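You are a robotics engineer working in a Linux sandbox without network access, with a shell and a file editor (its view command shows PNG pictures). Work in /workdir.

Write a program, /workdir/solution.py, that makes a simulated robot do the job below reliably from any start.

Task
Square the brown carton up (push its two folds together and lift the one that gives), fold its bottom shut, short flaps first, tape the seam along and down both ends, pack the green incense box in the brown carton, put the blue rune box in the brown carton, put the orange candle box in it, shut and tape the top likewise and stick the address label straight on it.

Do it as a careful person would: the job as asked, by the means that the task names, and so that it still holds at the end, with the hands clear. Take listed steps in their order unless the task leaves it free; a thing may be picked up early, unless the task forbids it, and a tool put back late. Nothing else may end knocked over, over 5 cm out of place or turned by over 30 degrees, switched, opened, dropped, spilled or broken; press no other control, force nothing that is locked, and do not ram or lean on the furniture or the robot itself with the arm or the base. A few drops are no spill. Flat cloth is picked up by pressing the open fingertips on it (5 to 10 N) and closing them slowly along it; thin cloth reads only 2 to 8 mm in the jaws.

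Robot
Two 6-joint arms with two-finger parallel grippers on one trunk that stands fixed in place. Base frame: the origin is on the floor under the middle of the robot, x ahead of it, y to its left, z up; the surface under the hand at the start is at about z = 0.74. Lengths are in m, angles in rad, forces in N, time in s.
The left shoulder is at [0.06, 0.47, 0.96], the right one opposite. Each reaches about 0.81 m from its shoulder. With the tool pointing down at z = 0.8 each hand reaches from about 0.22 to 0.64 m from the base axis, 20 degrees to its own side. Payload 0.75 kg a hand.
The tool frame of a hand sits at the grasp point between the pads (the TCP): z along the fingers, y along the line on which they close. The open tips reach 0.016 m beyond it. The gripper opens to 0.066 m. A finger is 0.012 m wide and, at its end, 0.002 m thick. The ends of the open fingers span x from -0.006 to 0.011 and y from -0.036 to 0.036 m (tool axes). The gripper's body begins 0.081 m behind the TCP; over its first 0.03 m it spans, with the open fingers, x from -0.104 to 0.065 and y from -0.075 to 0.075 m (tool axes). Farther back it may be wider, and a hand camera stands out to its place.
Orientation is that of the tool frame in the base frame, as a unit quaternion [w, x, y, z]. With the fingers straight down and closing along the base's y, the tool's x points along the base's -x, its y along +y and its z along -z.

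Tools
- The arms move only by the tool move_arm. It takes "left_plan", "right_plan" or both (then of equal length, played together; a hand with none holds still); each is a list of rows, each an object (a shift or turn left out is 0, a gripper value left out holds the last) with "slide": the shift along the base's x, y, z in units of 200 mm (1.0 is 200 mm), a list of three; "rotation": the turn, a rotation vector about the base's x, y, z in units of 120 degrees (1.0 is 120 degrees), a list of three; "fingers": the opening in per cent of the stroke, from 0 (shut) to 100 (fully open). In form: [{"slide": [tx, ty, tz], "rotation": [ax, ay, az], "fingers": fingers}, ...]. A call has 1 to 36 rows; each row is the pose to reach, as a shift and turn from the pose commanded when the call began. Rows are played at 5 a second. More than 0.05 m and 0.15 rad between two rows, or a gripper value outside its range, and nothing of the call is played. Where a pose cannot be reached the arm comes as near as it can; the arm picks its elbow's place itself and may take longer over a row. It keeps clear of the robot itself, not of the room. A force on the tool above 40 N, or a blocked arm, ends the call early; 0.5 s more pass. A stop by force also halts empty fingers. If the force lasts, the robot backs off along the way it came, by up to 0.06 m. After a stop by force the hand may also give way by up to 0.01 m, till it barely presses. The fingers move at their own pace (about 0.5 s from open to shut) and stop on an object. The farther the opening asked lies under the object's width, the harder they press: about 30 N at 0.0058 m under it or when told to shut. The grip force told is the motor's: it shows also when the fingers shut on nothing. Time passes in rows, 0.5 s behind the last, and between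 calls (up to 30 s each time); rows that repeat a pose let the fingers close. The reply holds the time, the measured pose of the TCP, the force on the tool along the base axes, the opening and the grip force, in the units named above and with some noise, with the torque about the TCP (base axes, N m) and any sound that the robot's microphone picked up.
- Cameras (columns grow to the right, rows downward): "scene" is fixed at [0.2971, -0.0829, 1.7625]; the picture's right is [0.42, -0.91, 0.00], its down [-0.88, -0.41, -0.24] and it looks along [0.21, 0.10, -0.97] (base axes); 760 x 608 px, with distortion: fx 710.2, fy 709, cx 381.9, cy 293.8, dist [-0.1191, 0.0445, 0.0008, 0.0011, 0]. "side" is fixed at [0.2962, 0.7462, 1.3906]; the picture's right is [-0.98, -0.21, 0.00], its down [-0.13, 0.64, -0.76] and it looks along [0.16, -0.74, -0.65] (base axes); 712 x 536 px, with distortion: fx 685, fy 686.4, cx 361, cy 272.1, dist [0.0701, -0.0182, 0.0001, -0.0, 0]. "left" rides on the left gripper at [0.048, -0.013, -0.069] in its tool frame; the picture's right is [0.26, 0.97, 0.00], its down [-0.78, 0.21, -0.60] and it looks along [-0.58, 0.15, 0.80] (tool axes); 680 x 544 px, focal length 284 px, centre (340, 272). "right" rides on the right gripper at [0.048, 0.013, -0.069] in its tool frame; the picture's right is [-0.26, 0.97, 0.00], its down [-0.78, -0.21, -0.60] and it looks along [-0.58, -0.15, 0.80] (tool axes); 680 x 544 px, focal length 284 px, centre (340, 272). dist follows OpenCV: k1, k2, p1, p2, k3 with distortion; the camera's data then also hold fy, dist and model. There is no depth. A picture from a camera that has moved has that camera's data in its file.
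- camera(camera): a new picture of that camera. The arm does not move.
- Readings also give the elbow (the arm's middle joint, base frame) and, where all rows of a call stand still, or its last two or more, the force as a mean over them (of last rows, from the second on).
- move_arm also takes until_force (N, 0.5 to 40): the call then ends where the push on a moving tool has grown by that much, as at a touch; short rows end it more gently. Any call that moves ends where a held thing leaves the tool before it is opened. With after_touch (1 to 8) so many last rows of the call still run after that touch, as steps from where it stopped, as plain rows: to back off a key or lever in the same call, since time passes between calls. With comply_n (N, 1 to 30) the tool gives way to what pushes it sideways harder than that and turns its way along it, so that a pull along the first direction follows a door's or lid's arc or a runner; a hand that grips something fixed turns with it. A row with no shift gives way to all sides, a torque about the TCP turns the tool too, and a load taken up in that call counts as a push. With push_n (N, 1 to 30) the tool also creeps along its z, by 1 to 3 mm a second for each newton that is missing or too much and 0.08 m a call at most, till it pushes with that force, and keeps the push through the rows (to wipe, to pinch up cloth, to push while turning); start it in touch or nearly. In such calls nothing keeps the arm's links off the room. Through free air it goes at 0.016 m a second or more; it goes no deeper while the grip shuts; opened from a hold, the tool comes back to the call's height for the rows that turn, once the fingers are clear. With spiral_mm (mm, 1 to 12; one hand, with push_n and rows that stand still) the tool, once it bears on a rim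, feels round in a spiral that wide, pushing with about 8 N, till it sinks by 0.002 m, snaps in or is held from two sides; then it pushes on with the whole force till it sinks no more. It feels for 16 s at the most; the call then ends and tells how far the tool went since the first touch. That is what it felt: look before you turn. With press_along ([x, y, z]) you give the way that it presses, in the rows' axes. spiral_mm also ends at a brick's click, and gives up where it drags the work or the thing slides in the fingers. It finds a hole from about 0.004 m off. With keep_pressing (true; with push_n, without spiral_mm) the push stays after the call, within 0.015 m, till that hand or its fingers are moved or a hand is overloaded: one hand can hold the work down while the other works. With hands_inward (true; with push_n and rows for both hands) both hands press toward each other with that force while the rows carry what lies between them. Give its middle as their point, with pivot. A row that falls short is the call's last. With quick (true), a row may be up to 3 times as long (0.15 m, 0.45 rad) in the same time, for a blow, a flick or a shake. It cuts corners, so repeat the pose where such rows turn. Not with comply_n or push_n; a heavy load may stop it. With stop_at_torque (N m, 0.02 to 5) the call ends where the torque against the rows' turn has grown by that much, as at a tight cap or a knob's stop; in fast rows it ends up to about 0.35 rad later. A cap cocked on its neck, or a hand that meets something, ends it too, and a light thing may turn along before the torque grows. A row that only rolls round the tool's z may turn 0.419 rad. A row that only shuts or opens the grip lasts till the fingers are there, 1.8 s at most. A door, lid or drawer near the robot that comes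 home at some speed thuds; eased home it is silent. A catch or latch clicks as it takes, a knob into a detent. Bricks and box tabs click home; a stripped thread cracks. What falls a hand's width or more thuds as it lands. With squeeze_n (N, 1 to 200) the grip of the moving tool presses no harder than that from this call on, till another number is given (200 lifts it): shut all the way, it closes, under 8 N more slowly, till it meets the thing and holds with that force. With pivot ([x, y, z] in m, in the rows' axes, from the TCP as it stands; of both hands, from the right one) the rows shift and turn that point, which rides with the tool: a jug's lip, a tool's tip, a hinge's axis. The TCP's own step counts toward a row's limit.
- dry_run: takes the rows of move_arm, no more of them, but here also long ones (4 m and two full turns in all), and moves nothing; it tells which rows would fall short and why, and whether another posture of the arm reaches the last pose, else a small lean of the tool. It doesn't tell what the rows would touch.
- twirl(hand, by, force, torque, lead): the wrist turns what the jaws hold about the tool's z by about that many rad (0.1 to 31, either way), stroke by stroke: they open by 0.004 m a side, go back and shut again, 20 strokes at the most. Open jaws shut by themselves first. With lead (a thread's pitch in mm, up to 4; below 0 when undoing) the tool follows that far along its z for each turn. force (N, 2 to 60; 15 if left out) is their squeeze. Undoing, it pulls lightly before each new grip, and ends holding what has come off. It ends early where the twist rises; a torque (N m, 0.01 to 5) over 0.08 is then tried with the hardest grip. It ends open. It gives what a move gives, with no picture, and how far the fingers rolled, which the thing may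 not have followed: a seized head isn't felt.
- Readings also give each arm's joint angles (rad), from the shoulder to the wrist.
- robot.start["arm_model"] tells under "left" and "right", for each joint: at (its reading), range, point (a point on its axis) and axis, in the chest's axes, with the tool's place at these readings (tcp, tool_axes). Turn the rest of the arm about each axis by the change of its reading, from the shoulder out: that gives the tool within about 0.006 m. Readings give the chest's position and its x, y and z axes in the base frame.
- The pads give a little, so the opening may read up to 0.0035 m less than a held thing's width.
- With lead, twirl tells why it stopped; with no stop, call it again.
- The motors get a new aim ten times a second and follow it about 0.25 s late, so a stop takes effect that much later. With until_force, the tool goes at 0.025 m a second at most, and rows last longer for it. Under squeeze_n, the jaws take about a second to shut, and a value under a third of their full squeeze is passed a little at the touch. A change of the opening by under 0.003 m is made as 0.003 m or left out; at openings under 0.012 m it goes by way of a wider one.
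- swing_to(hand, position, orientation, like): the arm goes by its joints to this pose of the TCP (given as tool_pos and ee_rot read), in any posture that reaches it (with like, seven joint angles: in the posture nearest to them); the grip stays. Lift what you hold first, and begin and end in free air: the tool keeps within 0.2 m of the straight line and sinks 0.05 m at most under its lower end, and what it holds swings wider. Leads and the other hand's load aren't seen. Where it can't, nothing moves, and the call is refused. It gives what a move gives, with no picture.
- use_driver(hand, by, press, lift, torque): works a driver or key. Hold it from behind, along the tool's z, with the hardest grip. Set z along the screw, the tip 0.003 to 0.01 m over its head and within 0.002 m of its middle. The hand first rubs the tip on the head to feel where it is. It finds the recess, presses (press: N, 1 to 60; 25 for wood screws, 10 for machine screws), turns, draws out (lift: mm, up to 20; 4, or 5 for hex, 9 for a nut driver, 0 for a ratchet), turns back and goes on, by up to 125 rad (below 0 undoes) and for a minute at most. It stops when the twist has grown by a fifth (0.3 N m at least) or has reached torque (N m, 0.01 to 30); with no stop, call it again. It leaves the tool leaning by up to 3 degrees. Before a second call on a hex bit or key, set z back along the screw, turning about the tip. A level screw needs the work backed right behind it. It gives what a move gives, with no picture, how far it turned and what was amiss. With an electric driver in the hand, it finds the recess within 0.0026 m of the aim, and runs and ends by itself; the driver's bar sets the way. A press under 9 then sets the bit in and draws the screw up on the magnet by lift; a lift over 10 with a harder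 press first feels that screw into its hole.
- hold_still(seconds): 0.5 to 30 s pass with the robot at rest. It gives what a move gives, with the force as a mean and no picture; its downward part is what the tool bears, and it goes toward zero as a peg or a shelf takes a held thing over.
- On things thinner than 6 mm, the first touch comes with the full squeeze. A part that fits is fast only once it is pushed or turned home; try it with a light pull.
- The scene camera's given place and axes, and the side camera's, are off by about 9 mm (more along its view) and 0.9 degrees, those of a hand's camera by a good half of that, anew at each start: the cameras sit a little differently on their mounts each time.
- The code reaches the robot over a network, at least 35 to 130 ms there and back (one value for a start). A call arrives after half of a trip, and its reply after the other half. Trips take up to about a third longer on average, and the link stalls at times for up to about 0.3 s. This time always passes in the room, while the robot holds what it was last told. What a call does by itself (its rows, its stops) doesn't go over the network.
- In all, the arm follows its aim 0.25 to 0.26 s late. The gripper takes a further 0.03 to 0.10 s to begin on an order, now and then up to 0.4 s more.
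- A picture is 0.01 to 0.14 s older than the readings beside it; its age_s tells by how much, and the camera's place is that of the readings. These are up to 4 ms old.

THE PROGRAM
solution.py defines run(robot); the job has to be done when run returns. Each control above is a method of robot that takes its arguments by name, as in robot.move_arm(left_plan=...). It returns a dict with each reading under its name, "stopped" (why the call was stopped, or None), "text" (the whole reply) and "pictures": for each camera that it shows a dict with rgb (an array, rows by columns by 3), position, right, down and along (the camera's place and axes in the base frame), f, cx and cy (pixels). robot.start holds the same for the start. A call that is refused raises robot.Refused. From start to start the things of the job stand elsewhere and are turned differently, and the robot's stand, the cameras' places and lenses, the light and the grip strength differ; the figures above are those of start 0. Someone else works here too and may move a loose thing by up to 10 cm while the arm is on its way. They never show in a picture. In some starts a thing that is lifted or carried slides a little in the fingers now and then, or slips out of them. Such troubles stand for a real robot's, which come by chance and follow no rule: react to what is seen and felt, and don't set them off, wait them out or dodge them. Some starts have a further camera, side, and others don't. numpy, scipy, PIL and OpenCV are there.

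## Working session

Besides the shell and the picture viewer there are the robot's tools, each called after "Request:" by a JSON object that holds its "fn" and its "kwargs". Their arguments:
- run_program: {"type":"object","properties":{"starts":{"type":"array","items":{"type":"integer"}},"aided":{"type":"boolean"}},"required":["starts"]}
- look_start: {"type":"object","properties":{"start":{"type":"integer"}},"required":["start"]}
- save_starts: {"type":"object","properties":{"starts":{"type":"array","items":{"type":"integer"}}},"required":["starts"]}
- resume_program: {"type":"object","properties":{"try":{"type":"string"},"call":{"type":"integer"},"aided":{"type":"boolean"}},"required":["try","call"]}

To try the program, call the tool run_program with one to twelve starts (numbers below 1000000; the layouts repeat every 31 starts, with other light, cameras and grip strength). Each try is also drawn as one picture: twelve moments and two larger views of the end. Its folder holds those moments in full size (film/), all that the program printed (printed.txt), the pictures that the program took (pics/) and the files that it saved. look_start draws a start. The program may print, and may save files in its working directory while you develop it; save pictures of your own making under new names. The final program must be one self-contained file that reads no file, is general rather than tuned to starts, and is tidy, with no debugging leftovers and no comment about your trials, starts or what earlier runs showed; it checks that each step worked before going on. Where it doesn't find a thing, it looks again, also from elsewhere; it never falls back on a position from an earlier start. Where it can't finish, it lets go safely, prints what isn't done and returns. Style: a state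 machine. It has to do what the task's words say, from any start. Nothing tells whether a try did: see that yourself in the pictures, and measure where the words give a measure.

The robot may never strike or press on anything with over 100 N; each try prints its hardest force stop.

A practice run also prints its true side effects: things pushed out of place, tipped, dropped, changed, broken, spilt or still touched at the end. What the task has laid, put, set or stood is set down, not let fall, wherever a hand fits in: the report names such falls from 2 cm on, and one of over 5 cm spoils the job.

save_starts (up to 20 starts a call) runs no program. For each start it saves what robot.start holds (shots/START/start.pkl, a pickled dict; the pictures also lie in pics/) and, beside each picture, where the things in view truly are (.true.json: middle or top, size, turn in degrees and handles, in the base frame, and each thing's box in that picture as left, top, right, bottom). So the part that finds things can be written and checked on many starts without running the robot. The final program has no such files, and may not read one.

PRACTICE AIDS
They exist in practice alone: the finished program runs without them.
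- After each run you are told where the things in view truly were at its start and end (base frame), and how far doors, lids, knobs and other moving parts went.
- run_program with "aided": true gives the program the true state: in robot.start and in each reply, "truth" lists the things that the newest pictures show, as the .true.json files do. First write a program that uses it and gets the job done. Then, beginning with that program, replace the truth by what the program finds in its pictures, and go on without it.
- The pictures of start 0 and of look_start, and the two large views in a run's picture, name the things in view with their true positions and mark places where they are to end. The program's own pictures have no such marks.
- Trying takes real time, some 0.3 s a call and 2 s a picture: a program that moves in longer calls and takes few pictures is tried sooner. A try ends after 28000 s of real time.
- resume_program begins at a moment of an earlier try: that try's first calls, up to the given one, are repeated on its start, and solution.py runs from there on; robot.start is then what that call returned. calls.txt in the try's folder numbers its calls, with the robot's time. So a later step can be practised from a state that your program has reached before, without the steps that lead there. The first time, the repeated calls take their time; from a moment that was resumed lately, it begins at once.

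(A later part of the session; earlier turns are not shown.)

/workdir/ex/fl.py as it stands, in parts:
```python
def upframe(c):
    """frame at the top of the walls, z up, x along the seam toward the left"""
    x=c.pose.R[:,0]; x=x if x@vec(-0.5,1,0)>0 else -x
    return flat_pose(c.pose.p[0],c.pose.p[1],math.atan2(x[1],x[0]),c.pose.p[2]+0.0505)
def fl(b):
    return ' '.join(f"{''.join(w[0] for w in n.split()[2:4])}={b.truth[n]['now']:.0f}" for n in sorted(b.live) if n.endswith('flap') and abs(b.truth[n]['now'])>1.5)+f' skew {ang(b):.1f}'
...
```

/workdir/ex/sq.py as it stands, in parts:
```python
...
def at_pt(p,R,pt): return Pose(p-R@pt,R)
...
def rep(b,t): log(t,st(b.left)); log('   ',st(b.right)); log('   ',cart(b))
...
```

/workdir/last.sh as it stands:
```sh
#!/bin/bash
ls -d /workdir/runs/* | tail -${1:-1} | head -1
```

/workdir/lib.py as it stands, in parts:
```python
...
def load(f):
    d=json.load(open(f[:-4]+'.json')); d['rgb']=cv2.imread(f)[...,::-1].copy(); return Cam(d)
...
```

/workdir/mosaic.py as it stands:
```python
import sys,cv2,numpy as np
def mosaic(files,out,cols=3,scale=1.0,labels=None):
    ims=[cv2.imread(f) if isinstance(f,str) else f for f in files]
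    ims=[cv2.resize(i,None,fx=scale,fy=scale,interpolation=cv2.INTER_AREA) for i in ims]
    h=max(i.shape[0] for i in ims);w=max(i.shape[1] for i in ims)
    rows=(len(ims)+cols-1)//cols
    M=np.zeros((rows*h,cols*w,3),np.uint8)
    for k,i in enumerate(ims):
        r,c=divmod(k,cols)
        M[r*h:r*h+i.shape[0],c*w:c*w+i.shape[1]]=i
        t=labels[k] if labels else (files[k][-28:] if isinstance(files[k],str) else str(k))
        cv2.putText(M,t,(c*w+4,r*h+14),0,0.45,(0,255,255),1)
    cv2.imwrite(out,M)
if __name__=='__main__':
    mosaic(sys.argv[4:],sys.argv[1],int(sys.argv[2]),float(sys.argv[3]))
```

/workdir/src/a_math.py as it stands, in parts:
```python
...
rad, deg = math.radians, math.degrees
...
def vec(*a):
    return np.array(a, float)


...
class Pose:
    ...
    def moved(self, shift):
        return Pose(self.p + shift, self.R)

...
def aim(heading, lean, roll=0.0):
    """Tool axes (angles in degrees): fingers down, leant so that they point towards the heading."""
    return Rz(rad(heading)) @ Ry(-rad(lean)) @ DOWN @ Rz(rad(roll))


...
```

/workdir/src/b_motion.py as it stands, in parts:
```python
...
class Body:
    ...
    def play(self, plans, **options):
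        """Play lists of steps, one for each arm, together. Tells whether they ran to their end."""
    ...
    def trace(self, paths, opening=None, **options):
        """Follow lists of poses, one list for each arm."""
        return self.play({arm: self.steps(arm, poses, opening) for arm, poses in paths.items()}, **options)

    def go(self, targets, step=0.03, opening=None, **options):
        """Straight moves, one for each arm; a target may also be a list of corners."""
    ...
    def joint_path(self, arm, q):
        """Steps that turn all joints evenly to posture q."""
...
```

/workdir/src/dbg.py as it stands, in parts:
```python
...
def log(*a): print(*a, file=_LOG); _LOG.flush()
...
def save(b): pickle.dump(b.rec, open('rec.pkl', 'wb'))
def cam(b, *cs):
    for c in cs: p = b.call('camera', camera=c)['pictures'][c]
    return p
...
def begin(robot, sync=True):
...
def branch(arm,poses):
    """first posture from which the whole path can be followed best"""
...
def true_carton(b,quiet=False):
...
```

```bash
cd /workdir && cat src/b_motion.py src/c_things.py src/dbg.py mk.sh show.sh
```

```text
# ------------------------------------------------------------------ motion

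class Trouble(Exception):
    """A step did not turn out as it should."""


class Arm:
    """One soft arm: where it is, where it is meant to be, and the command that takes it there."""

    def __init__(self, hand):
        self.hand, self.side = hand, SIDE[hand]
        self.offsets = np.zeros(6)      # true joint angles less their readings
        self.mount = Pose()             # true place of the hand's camera in its told frame
        self.read = self.goal = self.sent = None
        self.rub = np.zeros(6)          # the side on which each joint's friction bears
        self.trim = np.zeros(6)         # what feedback has added to the command
        self.load = None                # (weight in N, its place in the tool frame)
        self.width = self.squeeze = 0.0
        self.force = np.zeros(3)

    def take(self, reply):
        q = np.delete(np.array(reply[self.hand + "_joint angles"], float), 2)
        tool, J = jacobian(self.hand, q)
        self.read = q + np.linalg.pinv(J[:3], 0.05) @ (np.array(reply[self.hand + "_tool_pos"]) - tool.p)
        self.width, self.squeeze = reply[self.hand + "_gripper_width"], reply[self.hand + "_finger_force"]
        self.force = np.array(reply[self.hand + "_wrist_force"], float)

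    def restart(self, reply):
        """The robot has put its command where the arm stands."""
        self.sent = Pose(reply[self.hand + "_tool_pos"], from_quat(reply[self.hand + "_ee_rot"]))
        self.goal, self.rub, self.trim = self.q, np.zeros(6), np.zeros(6)

    @property
    def q(self):
        return self.read + self.offsets

    @property
    def pose(self):
        return fk(self.hand, self.q)

    @property
    def aim(self):
        return fk(self.hand, self.goal)

    @property
    def tip(self):
        return self.pose @ TIP

    def command(self, q, push=None):
        """The pose to ask for so that the arm goes to posture q, bearing its load and pushing with (force, point)."""
        self.rub = np.clip(self.rub + (q - self.goal) / 0.002, -1, 1)
        self.goal = q
        sag, friction = sag_and_friction(self.hand, q)
        lead = sag + friction * self.rub + self.trim
        tool, J = jacobian(self.hand, q)
        for force, point in ([(self.load[0] * Z, self.load[1])] if self.load else []) + ([push] if push else []):
            lead = lead + J.T @ np.r_[force, np.cross(tool.R @ point, force)] / STIFFNESS
        return fk(self.hand, np.clip(q - self.offsets + lead, LIMITS[:, 0] + 0.003, LIMITS[:, 1] - 0.003))


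class Step:
    """One row of a plan: a posture, with a gripper opening (m) and a push if they are wanted."""

    def __init__(self, q, opening=None, push=None):
        self.q, self.opening, self.push = q, opening, push


def line(start, end, step):
    """Poses from start (left out) to end, at most a step (m) apart."""
    shift, turn = start.gap(end)
    n = max(1, math.ceil(shift / step), math.ceil(turn / min(0.12, step * 6)))
    return [start.toward(end, (i + 1) / n) for i in range(n)]


def at_tip(point, R):
    """The tool pose that puts the fingertips at this point."""
    return Pose(point - R @ TIP, R)


class Body:
    """Both arms and the cameras, in true (calibrated) coordinates."""

    STROKE = 0.066

    def __init__(self, robot):
        self.robot = robot
        self.arms = {hand: Arm(hand) for hand in HANDS}
        self.left, self.right = self.arms["left"], self.arms["right"]
        self.reply = robot.start
        for arm in self.arms.values():
            arm.take(self.reply)
            arm.restart(self.reply)

    def call(self, name, **arguments):
        reply = getattr(self.robot, name)(**arguments)
        if "left_tool_pos" in reply:
            self.reply = reply
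            for arm in self.arms.values():
                arm.take(reply)
        return reply

    def swing(self, arm, q):
        """Go to a posture by the joints; this also fixes what the command is."""
        arm.goal, arm.rub, arm.trim = q, np.sign(q - arm.q), np.zeros(6)
        pose = arm.command(q)
        self.call("swing_to", hand=arm.hand, position=pose.p.tolist(), orientation=to_quat(pose.R),
                  like=np.insert(q - arm.offsets, 2, 0).tolist())
        arm.sent = pose

    def play(self, plans, **options):
        """Play lists of steps, one for each arm, together. Tells whether they ran to their end."""
        count = max(len(steps) for steps in plans.values())
        rows = {arm: [] for arm in plans}
        last = {arm: arm.sent for arm in plans}
        for i in range(count):
            steps = {arm: plan[min(i, len(plan) - 1)] for arm, plan in plans.items()}
            poses = {arm: arm.command(step.q, step.push) for arm, step in steps.items()}
            gaps = [last[arm].gap(poses[arm]) for arm in plans]
            parts = max(1, max(math.ceil(max(shift / 0.048, turn / 0.145)) for shift, turn in gaps))
            for arm in plans:
                rows[arm] += [(last[arm].toward(poses[arm], (k + 1) / parts), steps[arm].opening) for k in range(parts)]
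            last = poses
        for first in range(0, len(rows[next(iter(plans))]), 36):
            arguments = dict(options)
            for arm in plans:
                base, arguments[arm.hand + "_plan"] = arm.sent, []
                for arm.sent, opening in rows[arm][first:first + 36]:
                    row = {"slide": ((arm.sent.p - base.p) / 0.2).tolist(),
                           "rotation": (lg(arm.sent.R @ base.R.T) / rad(120)).tolist()}
                    if opening is not None:
                        row["fingers"] = float(np.clip(opening / self.STROKE * 100, 0, 100))
                    arguments[arm.hand + "_plan"].append(row)
            reply = self.call("move_arm", **arguments)
            if reply["stopped"]:
                for arm in plans:
                    arm.restart(reply)
                return False
        return True

    @staticmethod
    def steps(arm, poses, opening=None, push=None):
        q, plan = arm.goal, []
        for pose in poses:
            q = follow(arm.hand, q, pose)
            plan.append(Step(q, opening, push))
        return plan

    def trace(self, paths, opening=None, **options):
        """Follow lists of poses, one list for each arm."""
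        return self.play({arm: self.steps(arm, poses, opening) for arm, poses in paths.items()}, **options)

    def go(self, targets, step=0.03, opening=None, **options):
        """Straight moves, one for each arm; a target may also be a list of corners."""
        targets = {arm: t if isinstance(t, list) else [t] for arm, t in targets.items()}
        paths, last = {arm: [] for arm in targets}, {arm: arm.aim for arm in targets}
        for i in range(max(len(t) for t in targets.values())):
            ends = {arm: t[min(i, len(t) - 1)] for arm, t in targets.items()}
            n = max(len(line(last[arm], ends[arm], step)) for arm in targets)
            for arm in targets:
                paths[arm] += [last[arm].toward(ends[arm], (k + 1) / n) for k in range(n)]
            last = ends
        return self.trace(paths, opening, **options)

    def settle(self, *arms, within=0.0012, tries=3):
        """In free air, take out what is left between aim and reading."""
        for _ in range(tries):
            off = [arm for arm in arms if norm(arm.tip - arm.aim @ TIP) > within or arm.pose.gap(arm.aim)[1] > 0.012]
            if not off:
                break
            for arm in off:
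                error = arm.goal - arm.q
                matters = np.abs(error) > vec(1, 1, 1.5, 2.5, 2.5, 5) * 1e-3
                turning = matters & (np.sign(error) != np.sign(arm.rub))
                arm.rub = np.where(matters, np.sign(error), arm.rub)
                arm.trim = np.clip(arm.trim + np.where(turning, 0.3, 0.9) * error * matters, -0.06, 0.06)
            self.play({arm: [Step(arm.goal)] for arm in off})

    def grip(self, arm, opening, **options):
        return self.play({arm: [Step(arm.goal, opening)] * 2}, **options)

    def wait(self, seconds=0.5):
        self.call("hold_still", seconds=seconds)

    def joint_path(self, arm, q):
        """Steps that turn all joints evenly to posture q."""
        start, n = arm.goal, 1
        while True:
            poses = [fk(arm.hand, start + (q - start) * i / n) for i in range(n + 1)]
            worst = max(max(shift / 0.04, turn / 0.13) for shift, turn in (a.gap(b) for a, b in zip(poses, poses[1:])))
            if worst <= 1 and np.abs(q - start).max() / n < 0.2:
                return [Step(start + (q - start) * (i + 1) / n) for i in range(n)]
            n = max(n + 1, math.ceil(n * worst))


# ------------------------------------------------------------------ things

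TABLE = 0.74
LENGTH, WIDTH, HEIGHT, BOARD, FLAP = 0.22, 0.15, 0.101, 0.0035, 0.075
WALLS = ("front", "left", "back", "right")
HINGE = {"front": 0.0513, "back": 0.0513, "left": 0.0472, "right": 0.0472}
LYING = np.column_stack([Y, Z, X])


class Block:
    """A box shape: the pose of its middle and its size."""

    def __init__(self, pose, size, name=""):
        self.pose, self.half, self.name = pose, np.asarray(size, float) / 2, name

    def distance(self, points):
        """Signed distance of points from its surface."""
        d = np.abs((points - self.pose.p) @ self.pose.R) - self.half
        return np.linalg.norm(np.maximum(d, 0), axis=-1) + np.minimum(d.max(axis=-1), 0)

    def corners(self):
        return self.pose @ (self.half * np.array([[a, b, c] for a in (-1, 1) for b in (-1, 1) for c in (-1, 1)]))


class Carton:
    """The carton, about the middle of its walls: x along it to the left wall, y to the back wall, z to the top."""

    def __init__(self, pose, skew=90.0, flaps=None):
        self.pose, self.skew = pose, skew
        self.flaps = dict(flaps or {})      # degrees folded, by (wall, +1 top or -1 bottom)

    def wall_frames(self):
        """For each wall its width and a frame on its inner face, with x along it and y pointing out."""
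        across = vec(-math.cos(rad(self.skew)), math.sin(rad(self.skew)), 0)
        table = {"front": (-across * WIDTH / 2, -X, LENGTH), "back": (across * WIDTH / 2, X, LENGTH),
                 "left": (X * LENGTH / 2, -across, WIDTH), "right": (-X * LENGTH / 2, across, WIDTH)}
        return {wall: (self.pose @ Pose(p, np.column_stack([x, np.cross(Z, x), Z])), width)
                for wall, (p, x, width) in table.items()}

    def plates(self):
        plates = {}
        for wall, (frame, width) in self.wall_frames().items():
            plates[wall] = Block(frame @ Pose(Y * BOARD / 2), (width, BOARD, HEIGHT), "carton")
            for end in (1, -1):
                hinge = frame @ Pose(Z * end * HINGE[wall], Rx(end * rad(self.flaps.get((wall, end), 0.0))))
                plates[wall, end] = Block(hinge @ Pose((0, BOARD / 2, end * FLAP / 2)), (width - 0.004, BOARD, FLAP), "carton")
        return plates


# ---- debugging aids (experiments only)
import pickle
np.set_printoptions(precision=4, suppress=True, linewidth=170)
_LOG = open('log.txt', 'w')
def log(*a): print(*a, file=_LOG); _LOG.flush()
_call = Body.call
def _dcall(self, name, **kw):
    if not hasattr(self, 'rec'): self.rec = []; self.truth = {t['name']: t for t in self.robot.start.get('truth', [])}; self.live = set()
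    r = _call(self, name, **kw)
    for t in r.get('truth', []): self.truth[t['name']] = t
    self.live = {t['name'] for t in r.get('truth', [])}
    self.rec.append((name, kw, {k: v for k, v in r.items() if k != 'pictures'}, {h: (a.sent.p, a.sent.R, a.goal, a.offsets) for h, a in self.arms.items()}))
    if r.get('stopped'): log(len(self.rec), 'STOP', r['stopped'][:150])
    for k in r:
        if 'sound' in k or 'hear' in k or 'micro' in k: log(len(self.rec), k, r[k])
    return r
Body.call = _dcall
def save(b): pickle.dump(b.rec, open('rec.pkl', 'wb'))
def cam(b, *cs):
    for c in cs: p = b.call('camera', camera=c)['pictures'][c]
    return p
def st(a):
    return f"{a.hand[0]} tip={np.round(a.tip*1000).astype(int)} err={np.round((a.tip-a.aim@TIP)*1000,1)} rot={np.round(np.degrees(lg(a.pose.R@a.aim.R.T)),1)} F={np.round(a.force)} w={a.width*1000:.1f}"
def cart(b):
    T = b.truth; s = f'#{len(b.rec)} '
    if 'brown carton' in T: t = T['brown carton']; s += f"C{'=' if 'brown carton' in b.live else '~'}{t['centre']} yaw {t['yaw']} tilt {t['tilt']} "
    for n, t in sorted(T.items()):
        if 'now' in t and n in b.live and (abs(t['now']) > 1.5) and n!='brown carton back wall': s += ''.join(w[0] for w in n.split()[2:]) + '=' + str(int(t['now'])) + ' '
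    return s
def best(arm, pose):
    c = [q for q in ik(arm.hand, pose) if slack(q) > 0.02]
    return min(c, key=lambda q: np.abs(q - arm.goal).sum())
def jgo(b, arm, pose): return b.play({arm: b.joint_path(arm, best(arm, pose))})
OFF6 = {'left': np.radians([1.3, 1., -1.3, -3.6, 0.3, -1.3]), 'right': np.radians([0.5, 0.1, 0, -1.7, 0.5, -5.6])}
def begin(robot, sync=True):
    b = Body(robot)
    for h, a in b.arms.items(): a.offsets = OFF6[h]; a.goal = a.q
    if sync:
        for a in b.arms.values(): b.swing(a, a.q + vec(0, -0.03, 0, 0, 0, 0))
    else:
        for a in b.arms.values():
            a.sent = fk(a.hand, a.read + sag_and_friction(a.hand, a.read)[0])
        b.wait()
    return b
def touch(b, arms):
    """lower onto the table, give the height error"""
    pass
def gun_true(b):
    t=b.truth['red tape gun']; return f"gun{'=' if 'red tape gun' in b.live else '~'} {t['centre']} yaw {t['yaw']} tilt {t['tilt']} h {t['handles'][0]} z {t['foot_top_z']}"
def names(b): return [t for n,t in b.truth.items() if n in b.live and not any(k in n for k in('carton','box','board','cloth','feeder','label','gun'))]
def branch(arm,poses):
    """first posture from which the whole path can be followed best"""
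    out=[]
    for q0 in ik(arm.hand,poses[0]):
        q=q0; s=slack(q); e=0
        for a,c in zip(poses,poses[1:]):
            for p in line(a,c,0.03):
                q=follow(arm.hand,q,p); s=min(s,slack(q)); g=fk(arm.hand,q).gap(p); e=max(e,g[0]+0.2*g[1])
        out.append((min(s,0.25)-100*max(0,e-0.001)-0.02*np.abs(q0-arm.goal).sum(),s,e,q0,q))
    out.sort(key=lambda x:-x[0]); log(arm.hand,'branch slack %.2f err %.4f'%out[0][1:3],np.degrees(out[0][3]).round(),np.degrees(out[0][4]).round())
    return out[0][3]
def true_carton(b,quiet=False):
    T={n:b.truth[n] for n in b.live}; th=None; flaps={}; pts={}
    for n,t in T.items():
        w=n.split()
        if n=='brown carton': pts['front']=t['centre']
        elif n.startswith('brown carton') and w[-1]=='wall': pts[w[2]]=t['centre']; th=180-t['now'] if w[2]=='back' else t['now']
        elif n.startswith('brown carton') and w[-1]=='flap': k=(w[2],1 if w[3]=='top' else -1); flaps[k]=t['now']; pts[k]=t['centre']
    old=getattr(b,'tc',None)
    if th is None: th=old.skew if old else 90
    if old: flaps={**old.flaps,**flaps}
    if len(pts)<3: log('carton not seen'); return old
    c=Carton(Pose(),th,flaps); P=c.plates(); a=np.array([P[k].pose.p for k in pts]); d=np.array(list(pts.values()))
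    R=Rotation.align_vectors(d-d.mean(0),a-a.mean(0))[0].as_matrix(); c.pose=Pose(d.mean(0)-R@a.mean(0),R); b.tc=c
    if not quiet: log(f"#{len(b.rec)} TC {np.round(c.pose.p*1e3)} head {deg(c.pose.yaw):.1f} z {np.round(R[:,2],2)} skew {th:.1f} rms {np.abs(c.pose@a-d).max()*1e3:.1f}",' '.join(f"{k[0][0]}{'bt'[k[1]>0]}{'=' if k in pts else '~'}{v:.0f}" for k,v in sorted(flaps.items(),key=lambda x:(x[0][1],x[0][0])) if abs(v)>2))
    return c
#!/bin/bash
cat src/a_math.py src/b_motion.py src/c_things.py src/dbg.py "$@" > solution.py; python3 -m py_compile solution.py
#!/bin/bash
# show.sh [cols] [scale] [grep]
d=$(./last.sh); cut -c1-220 $d/log.txt; cat $d/printed.txt | tail -8 | cut -c1-300
python3 mosaic.py v/m.png ${1:-4} ${2:-0.6} $(ls $d/pics/*.png | grep -v /000_ | grep -E "${3:-.}" | tail -${4:-12})
```

```bash
cd /workdir && cat ex/sq.py ex/fl.py ex/gun.py ex/e16.py ex/e9.py
```

```text
FC=vec(-0.003,0,0.016); RC=vec(0.0095,0,0.016)
def at_pt(p,R,pt): return Pose(p-R@pt,R)
def cpose(b):
    t=b.truth['brown carton']; return flat_pose(t['centre'][0],t['centre'][1],rad(t['yaw']+90),0.74)
def rep(b,t): log(t,st(b.left)); log('   ',st(b.right)); log('   ',cart(b))
def pushes(b,plans,**k):
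    """plans: {arm:[(pose,force,point)]}"""
    out={}
    for a,pl in plans.items():
        q=a.goal; out[a]=[]
        for pose,f,pt in pl:
            q=follow(a.hand,q,pose); out[a].append(Step(q,None,(f,pt)))
    return b.play(out,**k)
def ang(b):
    if 'brown carton left wall' in b.live: return b.truth['brown carton left wall']['now']
    if 'brown carton right wall' in b.live: return b.truth['brown carton right wall']['now']
    if 'brown carton back wall' in b.live: return 180-b.truth['brown carton back wall']['now']
    return -1
def parts(b):
    for n in sorted(b.live):
        t=b.truth[n]
        if 'carton' in n: log('   ',n[13:],t.get('centre',t.get('top')),t.get('now',''),t.get('yaw',''),t.get('tilt',''))
def square(b,C,shift=-0.05,zr=0.007,top=121):
    L,R=b.left,b.right
    dz={L:0.,R:0.}
    def rp(y,z,lean=18): return at_pt(C@vec(0,y,z+dz[R]),C.R@aim(90,lean),FC)
    def lp(y,z,lean=16): return at_pt(C@vec(0,y,z+dz[L]+0.0125*math.sin(rad(lean))),C.R@aim(-90,lean),FC)
    def fc(a): return C.inv()@(a.pose@FC)
    b.go({R:rp(-0.275,0.03),L:lp(0.125,0.026)},opening=0.0); b.settle(L,R); cam(b,'side')
    b.go({R:rp(-0.272,0.008),L:lp(0.122,0.004)},0.01)
    b.go({R:rp(-0.272,-0.001),L:lp(0.122,-0.005)},0.003)
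    for a in(L,R): dz[a]=(a.pose@RC)[2]-0.74
    b.go({R:rp(-0.272,zr+0.002),L:lp(0.122,0.0)}); b.go({R:rp(-0.268,zr)}); b.settle(R,within=0.0006)
    def at(th,F,inl=0,outr=0):
        t=rad(min(th,88)); p=rad(max(0,th-88))
        Ky,Kz=-0.11-0.15*math.cos(t),0.15*math.sin(t)+0.0035
        Ay,Az=-0.11+0.22*math.cos(p),0.22*math.sin(p)
        sh=shift*(1-math.cos(t))
        d=C.R@unit(vec(0,Ay-Ky,Az+0.0035-Kz))
        return (rp(Ky+sh-outr,Kz-0.0087+zr+outr*0.3,np.interp(th,[100,135],[18,30])),d*F,FC),(lp(Ay+sh-inl,Az,np.interp(th,[35,88],[16,46])),-d*F*vec(1,1,min(1,p*10))-Z*np.interp(th,[10,40,80,85],[3,1.5,1.5,0]),FC)
    def do(seq,name):
        a=[at(*x) for x in seq]; pushes(b,{R:[x[0] for x in a],L:[x[1] for x in a]})
        d=norm(fc(L)-fc(R)); th=deg(math.acos(min(1,(d*d-0.22**2-0.15**2)/0.066)))+1.2
        log(name,'th(d)=%.1f'%th,'eL',np.round((L.tip-L.aim@TIP)*1e3),'eR',np.round((R.tip-R.aim@TIP)*1e3),ang(b),cart(b)[-40:])
        return th
    pushes(b,{R:[(rp(y,zr),Z*0,FC) for y in(-0.265,-0.262,-0.26)],L:[(lp(y,0),-Z*3,FC) for y in(0.118,0.114,0.11)]})
    do([(2,f) for f in(2,4,6,8)],'press')
    do([(3,8),(4,9),(5,10),(6,11),(6,12),(6,13)],'lift')
    do([(t,13.5) for t in np.arange(7.5,24.1,1.5)],24)
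    do([(t,np.interp(t,[24,35,50,80],[13,8,4,2])) for t in range(26,81,2)],80)
    do([(t,2) for t in range(82,131,2)],130); do([(132,3),(134,4),(135,5),(135,5)],135)
    do([(135,3),(135,1)]+[(t,0.5) for t in range(133,104,-2)],'ease')
    for u0 in(0,0.5): do([(105-17*u,0,0.012*u,0.012*u) for u in np.linspace(u0,u0+0.5,7)[1:]],'ease')
    b.go({R:R.aim.moved(C.R@vec(0,-0.03,0.02)),L:L.aim.moved(C.R@vec(0,0.03,0.002))},0.008); rep(b,'free')
    b.go({R:R.aim.moved(C.R@vec(0,-0.08,0.05)),L:[L.aim.moved(C.R@vec(0,0.02,0.05)),L.aim.moved(C.R@vec(0,0.1,0.16))]}); cam(b,'side','scene'); log(cart(b),ang(b))
def turn(b,K0,K1,o0=-45,gam=35,N=7,up=0.0):
    """K: centre of the walls, y along the length; turned by +90 deg about its y."""
    L,R=b.left,b.right
    G={}
    for a in(L,R):
        Rt=Ry(rad(o0))@aim(-90*a.side,90-gam)
        G[a]=at_pt(vec(0,0.1135*a.side,up),Rt,FC)
    def out(a,d): return (K0@G[a]).moved(K0.R@Y*a.side*d)
    for a in(L,R):
        q=best(a,out(a,0.05).moved(Z*0.1)); log(np.degrees(q)); b.play({a:b.joint_path(a,q)})
    b.go({a:out(a,0.025) for a in G},opening=0.066); b.settle(L,R); cam(b,'side')
    def hold(K,f): return {a:(K@G[a],-K.R@Y*a.side*f+Z*0.5*min(1,f/N),FC) for a in G}
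    def do(seq,name):
        h=[hold(*x) for x in seq]; pushes(b,{a:[x[a] for x in h] for a in G}); rep(b,name)
    b.go({a:out(a,0) for a in G},0.006)
    do([(K0,N*i/4) for i in range(1,5)],'squeeze')
    def mid(u):
        K=K0.toward(K1,u); t=u*math.pi/2
        low=0.0785*math.cos(t)+0.1265*math.sin(t)
        K.p[2]=0.74+low+0.012
        return K
    do([(K0.toward(mid(0),u),N) for u in(0.5,1)]+[(mid(u),N) for u in np.linspace(0,0.5,9)[1:]],'half'); cam(b,'side')
    do([(mid(u),N) for u in np.linspace(0.5,1,9)[1:]],'turned')
    do([(mid(1).toward(K1,u),N) for u in(0.3,0.6,0.8,1)],'down'); cam(b,'side')
    do([(K1,N*i/4) for i in range(3,-1,-1)],'ease')
    b.go({a:(K1@G[a]).moved(K1.R@Y*a.side*0.03) for a in G},0.008)
    b.go({a:(K1@G[a]).moved(K1.R@Y*a.side*0.09+Z*0.1+vec(-0.05,0,0)) for a in G}); cam(b,'side','scene'); true_carton(b)
def flap_grip(a,al,h,beta,s=0.055):
    """tool in the lying carton's frame (origin: centre of walls; flaps toward -x)"""
    return Pose((-0.0475,0.11175*a.side,0))@Pose(R=Rz(-a.side*rad(beta)))@Pose((-s,0,h),aim(0,90-al))
def stand(b,K0,K1,al=25,h=0.015,beta=22,foot=0.1265):
    L,R=b.left,b.right; A=(L,R)
    def back(a,d): T=K0@flap_grip(a,al,h,0); return T.moved(-T.R[:,2]*d)
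    for a in A:
        q=branch(a,[back(a,0.06).moved(Z*0.08),back(a,0),K0.toward(K1,0.5).moved(Z*0.04)@flap_grip(a,al,h,beta),K1.moved(Z*0.01)@flap_grip(a,al,h,beta)]); b.play({a:b.joint_path(a,q)})
    b.go({a:back(a,0.06) for a in A},opening=0.04); b.settle(L,R); cam(b,'side')
    b.go({a:back(a,0) for a in A},0.015); rep(b,'at')
    b.play({a:[Step(a.goal,0.0)]*2 for a in A}); rep(b,'grip')
    def mid(u):
        K=K0.toward(K1,u); t=u*math.pi/2
        K.p[2]=0.74+0.0785*math.cos(t)+foot*math.sin(t)+0.01
        return K
    def do(seq,name): b.trace({a:[K@flap_grip(a,al,h,bb) for K,bb in seq] for a in A}); rep(b,name)
    do([(K0.toward(mid(0),u),0) for u in(0.5,1)]+[(mid(u),beta*min(1,2*u)) for u in np.linspace(0,0.5,9)[1:]],'half'); cam(b,'side')
    do([(mid(u),beta) for u in np.linspace(0.5,1,9)[1:]],'turned'); log([np.degrees(a.q).round() for a in A])
    b.settle(L,R); rep(b,'settled')
    do([(mid(1).toward(K1,u),beta) for u in(0.3,0.6,0.8,1)],'down'); cam(b,'side')
    b.play({a:[Step(a.goal,0.066)]*2 for a in A}); rep(b,'open')
    b.go({a:[a.aim.moved(-a.aim.R[:,2]*0.045),at_tip(vec(0.35,0.25*a.side,1.02),aim(-50*a.side,10))] for a in A}); cam(b,'side','scene'); true_carton(b)
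def upframe(c):
    """frame at the top of the walls, z up, x along the seam toward the left"""
    x=c.pose.R[:,0]; x=x if x@vec(-0.5,1,0)>0 else -x
    return flat_pose(c.pose.p[0],c.pose.p[1],math.atan2(x[1],x[0]),c.pose.p[2]+0.0505)
def fl(b):
    return ' '.join(f"{''.join(w[0] for w in n.split()[2:4])}={b.truth[n]['now']:.0f}" for n in sorted(b.live) if n.endswith('flap') and abs(b.truth[n]['now'])>1.5)+f' skew {ang(b):.1f}'
def short_flaps(b,U,ends,r=0.055):
    L,R=b.left,b.right; A=(L,R)
    def at(a,f,off=0.0):
        t=rad(f); s=a.side
        p=vec(s*(0.11-r*math.sin(t)+(0.0035+off)*math.cos(t)),0,-0.0033+r*math.cos(t)+(0.0035+off)*math.sin(t))
        return at_pt(U@p,U.R@aim(180 if s>0 else 0,np.interp(f,[0,60,110],[45,35,25])),vec(np.interp(f,[30,70],[-0.003,0.006]),0,0.016))
    for a in A:
        q=branch(a,[at(a,-25).moved(Z*0.05),at(a,0),at(a,90),at(a,120)]); st_=b.joint_path(a,q); st_[0].opening=0; b.play({a:st_})
    b.go({a:at(a,-25) for a in A}); cam(b,'side','scene'); f0=-25
    for e in ends:
        b.trace({a:[at(a,f) for f in np.linspace(f0,e,int((e-f0)/7)+2)[1:]] for a in A}); log('at',e,fl(b)); rep(b,''); cam(b,'side')
        f0=e-50
        b.trace({a:[at(a,f) for f in np.linspace(e,f0,8)[1:]] for a in A}); log('  rest',fl(b))
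    b.go({a:at(a,0).moved(Z*0.05+U.R@X*a.side*0.05) for a in A}); cam(b,'side','scene'); true_carton(b)
def gunR(th,psi):
    t=vec(math.cos(rad(th)),math.sin(rad(th)),0); gx=-(math.cos(rad(psi))*t+math.sin(rad(psi))*Z); gz=-np.cross(t,Z)
    return np.column_stack([gx,np.cross(gz,gx),gz])
GRIP=Pose((-0.175,0.032,-0.005),Ry(-rad(20))@axes_from(-Z,-X))
def take_gun(b):
    R=b.right
    G=flat_pose(0.569,-0.523,rad(27),0.778)@Pose((0.141,-0.05,0)); T=G@GRIP
    jgo(b,R,T.moved(Z*0.12)); b.go({R:T.moved(Z*0.06)},opening=0.04); b.settle(R); b.go({R:T},0.015)
    b.grip(R,0); R.load=(5.9,GRIP.inv()@vec(-0.12,0.04,0))
    b.go({R:T.moved(Z*0.03)},0.008); b.go({R:T.moved(Z*0.16)},0.015)
def gun_err(b):
    t=b.truth['red tape gun']; G=b.right.pose@GRIP.inv()
    return f"gun{'=' if 'red tape gun' in b.live else '~'} dc={np.round(G.R.T@(t['centre']-G@vec(-0.141,0.05,0))*1000)} dh={np.round(G.R.T@(t['handles'][0]-G@vec(-0.235,0.032,0))*1000)} w={b.right.width*1000:.1f}"
def run(robot):
    b=begin(robot); L,R=b.left,b.right
    cam(b,'side','scene'); U=upframe(true_carton(b))
    short_flaps(b,U,(60,90,105,118,130))
    save(b)
def run(robot):
    b=begin(robot); L,R=b.left,b.right
    b.go({L:at_tip(vec(0.4,0.15,0.85),aim(-70,40))},opening=0.0)
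    take_gun(b); cam(b,'scene'); log(gun_err(b))
    def G(x,z,psi): return Pose((x,y,z),gunR(180,psi))@GRIP
    y=-0.16
    jgo(b,R,G(0.54,0.85,70)); b.settle(R); cam(b,'side')
    b.go({L:at_tip(vec(0.465,0.06,0.79),aim(-70,30))}); b.go({L:at_tip(vec(0.465,0.06,0.742),aim(-70,30))},0.01)
    for y,psi,zz in((-0.18,90,0.750),(-0.12,65,0.750),(-0.06,40,0.750)):
        b.go({R:G(0.55,0.80,psi)},0.02); b.go({R:G(0.55,zz,psi)},0.008); b.wait(1); log(psi,st(R),gun_err(b))
        for x in(0.52,0.45):
            b.go({R:G(x,zz,psi)},0.008); log(x,st(R),gun_err(b),cart(b)[:60])
        b.go({R:G(0.43,0.79,psi)},0.008); log('up',st(R),gun_err(b)); cam(b,'side')
    log(names(b))
    save(b)
```

View /workdir/start0/pics/000_scene.png

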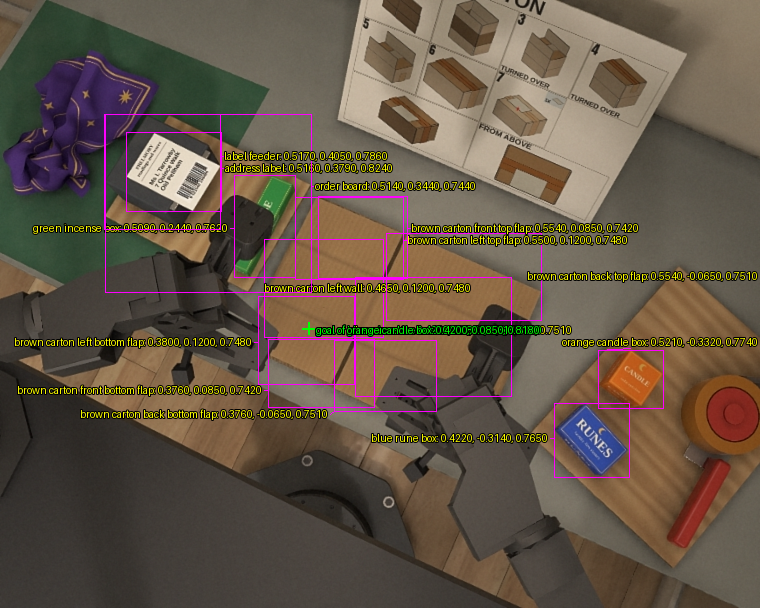

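```bash
cd /workdir && ls runs | tail -5; cat runs/031_start6/log.txt | cut -c1-200 | tail -30; cat an8.py; python3 - <<'E'
import json
d=json.load(open('shots/6/pics/000_scene.true.json'))
for t in d['things']: print({k:v for k,v in t.items() if k!='box'})
E
```

```text
027_start6
028_start6
029_start6
030_start6
031_start6
#4 TC [429.   0. 866.] head 91.9 z [-0.  0. -1.] skew 87.4 rms 0.6 lb=-8 rb=-8
left branch slack 0.69 err 0.0000 [ 26.  10.  96.  47.  59. -81.] [ 42.  31.  79.  22.  55. -57.]
right branch slack 0.66 err 0.0000 [ 25.  14.  91.  47.  63. -84.] [ 41.  32.  76.  23.  57. -61.]
at 60 lb=52 rb=52 skew 87.3
 l tip=[435  74 944] err=[ 8.7 11.  -0.6] rot=[ 0.4 -0.   1.4] F=[-8. 12. -0.] w=0.0
    r tip=[443 -76 944] err=[ 11.8 -13.5  -0.4] rot=[-0.6 -0.4 -1.3] F=[ -7. -10.  -0.] w=0.0
    #10 C=[0.352, 0.001, 0.866] yaw -88.0 tilt 90 lbf=52 lw=87 rbf=51 rw=87 
  rest lb=24 rb=23 skew 87.0
at 90 bt=4 lb=83 rb=83 skew 87.4
 l tip=[435  57 923] err=[7.8 5.1 4.6] rot=[-0.2 -0.3  0.6] F=[-7.  9.  2.] w=0.0
    r tip=[439 -59 924] err=[ 8.9 -7.4  4.8] rot=[-0.1 -0.5 -1.1] F=[-6. -9.  2.] w=0.0
    #13 C=[0.351, 0.001, 0.866] yaw -88.0 tilt 90 btf=3 lbf=83 lw=87 rbf=83 rw=87 
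  rest lb=41 rb=41 skew 86.9
at 105 bt=4 lb=92 rb=91 skew 87.5
 l tip=[435  56 915] err=[ 8.2  2.7 10.6] rot=[-1.  -0.8  1.2] F=[-5.  8.  6.] w=0.0
    r tip=[440 -56 917] err=[ 9.3 -3.9 12.4] rot=[ 1.  -0.9 -1.3] F=[-6. -8.  6.] w=0.0
    #16 C=[0.351, 0.0, 0.866] yaw -87.0 tilt 90 btf=4 lbf=92 lw=87 rbf=91 rw=87 
  rest lb=54 rb=54 skew 87.0
at 118 bt=8 lb=93 rb=94 skew 87.4
 l tip=[438  56 914] err=[11.2 -1.4 21.3] rot=[-2.1 -2.3  0.7] F=[ 3. -1. 16.] w=0.0
    r tip=[443 -55 914] err=[12.7  1.5 22. ] rot=[ 2.  -2.4 -0.9] F=[ 5.  1. 16.] w=0.0
    #19 C=[0.355, 0.001, 0.866] yaw -87.0 tilt 90 btf=7 lbf=93 lw=87 rbf=93 rw=87 
  rest lb=67 rb=65 skew 87.3
at 130 bb=2 bt=7 lb=94 rb=95 skew 87.4
 l tip=[438  56 913] err=[11.6 -6.7 30.5] rot=[-2.6 -3.8 -0.3] F=[ 6. -6. 18.] w=0.0
    r tip=[442 -55 913] err=[11.5  7.5 30.9] rot=[ 2.9 -3.6  0.2] F=[ 5.  6. 20.] w=0.0
    #22 C=[0.355, 0.001, 0.866] yaw -87.0 tilt 90 bbf=2 btf=7 lbf=94 lw=87 rbf=94 rw=87 
  rest bt=2 lb=77 rb=77 skew 87.4
#27 TC [422.   2. 866.] head 93.3 z [ 0. -0. -1.] skew 87.0 rms 1.3 lb=53 rb=53
exec(open('src/a_math.py').read()); exec(open('ex/gun.py').read())
def path(xc,yc,t,top,psi=(92,60,25,45)):
    d=vec(math.cos(rad(t)),math.sin(rad(t)),0); c=vec(xc,yc,top); h=0.1135+0.0125
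    pts=[(-h,-0.055,psi[0]),(-h,0,psi[0]),(-0.11,0.0125,psi[0]-10),(0,0.0125,psi[1]),(0.11,0.0125,psi[2]),(h,0,psi[2]),(h,-0.055,psi[2]-5),(h+0.01,-0.055,psi[3])]
    return [Pose(c+d*s+Z*z,gunR(t,p))@GRIP for s,z,p in pts]
for top in(0.92,0.846):
  print('top',top)
  for xc in(0.38,0.42,0.46):
    for yc in(0,-0.05,-0.1):
        row=[]
        for t in range(90,181,10):
            P=path(xc,yc,t,top); best=-1
            reach=max(norm(p.p-p.R[:,2]*HAND_LENGTH-shoulder('right')) for p in P)
            for q0 in ik('right',P[0]):
                q=q0; s=slack(q); e=0; sing=9
                for a,c in zip(P,P[1:]):
                    for p in [a.toward(c,u) for u in(.25,.5,.75,1)]:
                        q=follow('right',q,p); s=min(s,slack(q)); e=max(e,fk('right',q).gap(p)[0]); sing=min(sing,abs(q[4]))
                if e<0.002 and s>best: best=s; sg=sing
            row.append(f'{reach:.2f}/{deg(sg):2.0f}' if best>0.05 else f'{reach:.2f}/--')
        print(xc,f'{yc:5.2f}',' '.join(row))
{'name': 'brown carton', 'centre': [0.465, 0.035, 0.742], 'size': [0.22, 0.101, 0.004], 'yaw': -90.0, 'tilt': 0, 'foot_top_z': [0.74, 0.743]}
{'name': 'green incense box', 'centre': [0.488, 0.293, 0.762], 'size': [0.15, 0.036, 0.026], 'yaw': -78.0, 'tilt': 0, 'foot_top_z': [0.749, 0.775]}
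{'name': 'brown carton inside', 'top': [0.42, 0.035, 0.818], 'size': [0.208, 0.138], 'yaw': -90.0}
{'name': 'blue rune box', 'centre': [0.417, -0.432, 0.765], 'size': [0.085, 0.052, 0.032], 'yaw': -78.0, 'tilt': 0, 'foot_top_z': [0.749, 0.781]}
{'name': 'orange candle box', 'centre': [0.508, -0.388, 0.774], 'size': [0.055, 0.055, 0.05], 'yaw': -67.0, 'tilt': 0, 'foot_top_z': [0.749, 0.799]}
{'name': 'address label', 'centre': [0.622, 0.315, 0.824], 'size': [0.076, 0.114, 0.0], 'yaw': -81.0, 'tilt': 0, 'foot_top_z': [0.823, 0.825]}
{'name': 'brown carton back bottom flap', 'centre': [0.376, -0.115, 0.751], 'handles': [[0.346, -0.151, 0.751]], 'moves': 'turns', 'axis': [0.0, -1.0, 0.0], 'pivot': [0.414, -0.115, 0.751], 'now': 0.0, 'shut_open': [90.0, 0.0]}
{'name': 'brown carton left bottom flap', 'centre': [0.38, 0.07, 0.748], 'handles': [[0.35, 0.046, 0.749]], 'moves': 'turns', 'axis': [0.0, -1.0, 0.03], 'pivot': [0.418, 0.07, 0.748], 'now': 0.0, 'shut_open': [90.0, 0.0]}
{'name': 'brown carton front bottom flap', 'centre': [0.376, 0.035, 0.742], 'handles': [[0.346, 0.071, 0.742]], 'moves': 'turns', 'axis': [0.0, 1.0, 0.0], 'pivot': [0.414, 0.035, 0.742], 'now': 0.0, 'shut_open': [90.0, 0.0]}
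{'name': 'brown carton back wall', 'centre': [0.465, -0.115, 0.751], 'moves': 'turns', 'axis': [-1.0, 0.0, 0.0], 'pivot': [0.465, -0.225, 0.749], 'now': 178.0, 'shut_open': [90.0, 0.0]}
{'name': 'brown carton left wall', 'centre': [0.465, 0.07, 0.748], 'moves': 'turns', 'axis': [-1.0, 0.0, 0.0], 'pivot': [0.465, -0.005, 0.749], 'now': 2.0, 'shut_open': [90.0, 0.0]}
{'name': 'brown carton left top flap', 'centre': [0.55, 0.07, 0.748], 'handles': [[0.58, 0.07, 0.748]], 'moves': 'turns', 'axis': [0.0, 1.0, -0.03], 'pivot': [0.512, 0.07, 0.748], 'now': 0.0, 'shut_open': [90.0, 0.0]}
{'name': 'brown carton back top flap', 'centre': [0.554, -0.115, 0.751], 'handles': [[0.584, -0.115, 0.751]], 'moves': 'turns', 'axis': [0.0, 1.0, 0.0], 'pivot': [0.516, -0.115, 0.751], 'now': 0.0, 'shut_open': [90.0, 0.0]}
{'name': 'brown carton front top flap', 'centre': [0.554, 0.035, 0.742], 'handles': [[0.584, 0.035, 0.742]], 'moves': 'turns', 'axis': [0.0, -1.0, 0.0], 'pivot': [0.516, 0.035, 0.742], 'now': 0.0, 'shut_open': [90.0, 0.0]}
{'name': 'order board', 'centre': [0.587, 0.309, 0.744], 'size': [0.19, 0.26, 0.009], 'yaw': -81.0, 'tilt': 0, 'foot_top_z': [0.74, 0.749]}
```

```bash
cd /workdir && cat > ex/e17.py <<'E'
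def long_flaps(b,U,ends,r=0.058):
    L,R=b.left,b.right; A=(L,R)
    # U: x to the left along the seam, y toward the robot.  left folds the far flap, right the near one
    def at(a,f,off=0.0):
        t=rad(f); s=-a.side
        p=vec(0,s*(0.075-r*math.sin(t)+(0.0035+off)*math.cos(t)),0.0008+r*math.cos(t)+(0.0035+off)*math.sin(t))
        if a is L: Rt=aim(180-np.interp(f,[0,70],[25,0]),45)
        else: Rt=aim(-np.interp(f,[0,70],[50,20]),45)
        return at_pt(U@(p+X*a.side*0.01),U.R@Rt,vec(0.003,0,0.016))
    for a in A:
        q=branch(a,[at(a,-25).moved(Z*0.05),at(a,0),at(a,90)]); st_=b.joint_path(a,q); st_[0].opening=0; b.play({a:st_})
    b.go({a:at(a,-25) for a in A}); cam(b,'side','scene'); f0=-25
    for e in ends:
        b.trace({a:[at(a,f) for f in np.linspace(f0,e,int((e-f0)/7)+2)[1:]] for a in A}); log('at',e,fl(b)); rep(b,''); cam(b,'side')
        f0=e
    b.trace({a:[at(a,f) for f in np.linspace(f0,20,10)[1:]] for a in A}); log('  rest',fl(b))
    b.go({a:at(a,0).moved(Z*0.05+U.R@X*a.side*0.1) for a in A}); cam(b,'side','scene'); true_carton(b)
def run(robot):
    b=begin(robot); L,R=b.left,b.right
    cam(b,'side','scene'); U=upframe(true_carton(b))
    long_flaps(b,U,(20,45,70,95,110))
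    save(b)
E
./mk.sh ex/sq.py ex/fl.py ex/e17.py; tail -2 runs/031_start6/calls.txt | cut -c1-150
```

```text
79 112.4 s camera
80 112.5 s camera
```

Request:
{"fn": "resume_program", "kwargs": {"try": "031_start6", "call": 80, "aided": true}}

```text
start 6: the program crashed; ended at 114 s after 4 calls; force stops 0; side effects: none; picture: runs/032_start6/film.png
truly, at the start (base frame, m): brown carton middle [0.465, 0.035, 0.742], turned -90.0 degrees; green incense box middle [0.488, 0.293, 0.762], turned -78.0 degrees; brown carton inside top [0.42, 0.035, 0.818], turned -90.0 degrees; blue rune box middle [0.417, -0.432, 0.765], turned -78.0 degrees; orange candle box middle [0.508, -0.388, 0.774], turned -67.0 degrees; address label middle [0.622, 0.315, 0.824], turned -81.0 degrees; brown carton back bottom flap middle [0.376, -0.115, 0.751], turned to 0.0 degrees (shut 90.0, open 0.0); brown carton left bottom flap middle [0.38, 0.07, 0.748], turned to 0.0 degrees (shut 90.0, open 0.0); brown carton front bottom flap middle [0.376, 0.035, 0.742], turned to 0.0 degrees (shut 90.0, open 0.0); brown carton back wall middle [0.465, -0.115, 0.751], turned to 178.0 degrees (shut 90.0, open 0.0); brown carton left wall middle [0.465, 0.07, 0.748], turned to 2.0 degrees (shut 90.0, open 0.0); brown carton left top flap middle [0.55, 0.07, 0.748], turned to 0.0 degrees (shut 90.0, open 0.0); brown carton back top flap middle [0.554, -0.115, 0.751], turned to 0.0 degrees (shut 90.0, open 0.0); brown carton front top flap middle [0.554, 0.035, 0.742], turned to 0.0 degrees (shut 90.0, open 0.0); order board middle [0.587, 0.309, 0.744], turned -81.0 degrees
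truly, at the end (base frame, m): brown carton middle [0.345, 0.001, 0.866], turned -87.0 degrees; green incense box middle [0.488, 0.293, 0.762], turned -78.0 degrees; brown carton inside top [0.422, 0.006, 0.911], turned -87.0 degrees; blue rune box middle [0.417, -0.432, 0.765], turned -78.0 degrees; orange candle box middle [0.508, -0.388, 0.774], turned -67.0 degrees; address label middle [0.622, 0.315, 0.824], turned -81.0 degrees; brown carton left bottom flap middle [0.416, 0.083, 0.936], turned to 52.8 degrees (shut 90.0, open 0.0); brown carton right bottom flap middle [0.428, -0.079, 0.936], turned to 52.9 degrees (shut 90.0, open 0.0); brown carton left wall middle [0.416, 0.113, 0.866], turned to 87.0 degrees (shut 90.0, open 0.0); brown carton right wall middle [0.429, -0.11, 0.866], turned to 87.0 degrees (shut 90.0, open 0.0); brown carton back bottom flap middle [0.499, 0.002, 0.955], turned to -0.4 degrees (shut 90.0, open 0.0); brown carton front bottom flap middle [0.344, 0.001, 0.955], turned to -1.3 degrees (shut 90.0, open 0.0); brown carton back wall middle [0.499, 0.002, 0.866], turned to 93.0 degrees (shut 90.0, open 0.0); brown carton left top flap middle [0.416, 0.113, 0.782], turned to 0.0 degrees (shut 90.0, open 0.0); brown carton right top flap middle [0.429, -0.11, 0.782], turned to -0.0 degrees (shut 90.0, open 0.0); brown carton front top flap middle [0.347, 0.001, 0.778], turned to 2.0 degrees (shut 90.0, open 0.0)
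truly, parts that move: brown carton back bottom flap turns from 90 (shut) to 0 (open) degrees: 0 at the start, -0.8 to 2.1 on the way, -0.4 at the end; brown carton left bottom flap turns from 90 (shut) to 0 (open) degrees: 0 at the start, -8 to 94.2 on the way, 52.8 at the end; brown carton front bottom flap turns from 90 (shut) to 0 (open) degrees: 0 at the start, -1.3 to 0.3 on the way, -1.3 at the end; brown carton back wall turns from 90 (shut) to 0 (open) degrees: 178 at the start, 92.5 to 178 on the way, 93 at the end; brown carton left wall turns from 90 (shut) to 0 (open) degrees: 2 at the start, 2 to 87.5 on the way, 87 at the end; brown carton left top flap turns from 90 (shut) to 0 (open) degrees: 0 at the start, 0 to 0 on the way, 0 at the end; brown carton back top flap turns from 90 (shut) to 0 (open) degrees: 0 at the start, 0 to 7.5 on the way, 0.8 at the end; brown carton front top flap turns from 90 (shut) to 0 (open) degrees: 0 at the start, 0 to 2 on the way, 2 at the end
Traceback (most recent call last):
  File "solution.py", line 671, in run
    long_flaps(b,U,(20,45,70,95,110))
    ~~~~~~~~~~^^^^^^^^^^^^^^^^^^^^^^^
  File "solution.py", line 661, in long_flaps
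    q=branch(a,[at(a,-25).moved(Z*0.05),at(a,0),at(a,90)]); st_=b.joint_path(a,q); st_[0].opening=0; b.play({a:st_})
  File "solution.py", line 510, in branch
    out.sort(key=lambda x:-x[0]); log(arm.hand,'branch slack %.2f err %.4f'%out[0][1:3],np.degrees(out[0][3]).round(),np.degrees(out[0][4]).round())
                                                                            ~~~^^^
IndexError: list index out of range
```

```bash
cd /workdir && ./show.sh 4 0.6 side 8
```

```text
#4 TC [422.   2. 866.] head 93.3 z [ 0. -0. -1.] skew 87.0 rms 1.3 lb=53 rb=53
    long_flaps(b,U,(20,45,70,95,110))
    ~~~~~~~~~~^^^^^^^^^^^^^^^^^^^^^^^
  File "solution.py", line 661, in long_flaps
    q=branch(a,[at(a,-25).moved(Z*0.05),at(a,0),at(a,90)]); st_=b.joint_path(a,q); st_[0].opening=0; b.play({a:st_})
  File "solution.py", line 510, in branch
    out.sort(key=lambda x:-x[0]); log(arm.hand,'branch slack %.2f err %.4f'%out[0][1:3],np.degrees(out[0][3]).round(),np.degrees(out[0][4]).round())
                                                                            ~~~^^^
IndexError: list index out of range
```

View /workdir/v/m.png

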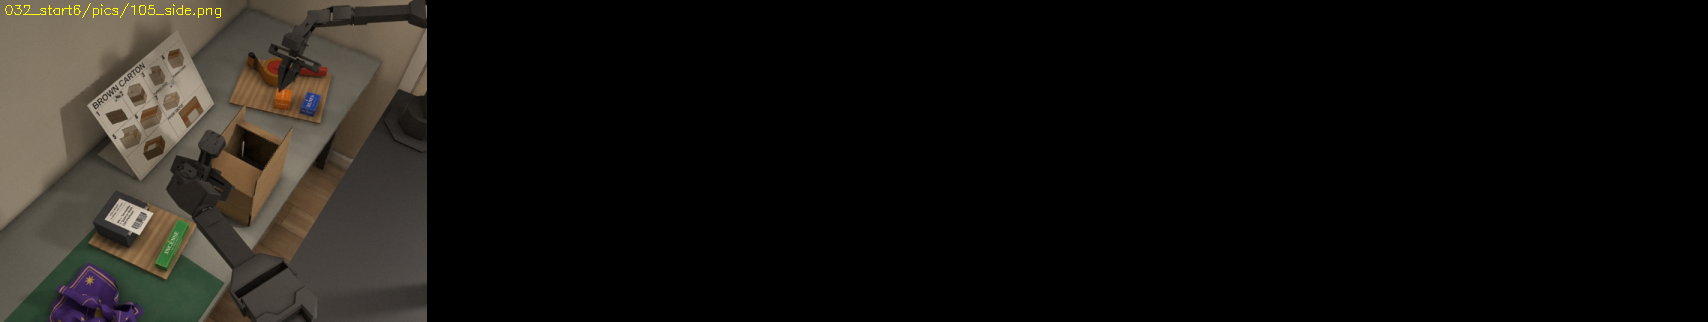

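```bash
cd /workdir && sed -i 's/aim(180-np.interp(f,\[0,70\],\[25,0\]),45)/aim(180,45)/; s/at(a,-25)/at(a,-14)/g; s/f0=-25/f0=-14/; s/moved(Z\*0.05),at/moved(Z*0.04),at/' ex/e17.py && ./mk.sh ex/sq.py ex/fl.py ex/e17.py
```

```text
(no output)
```

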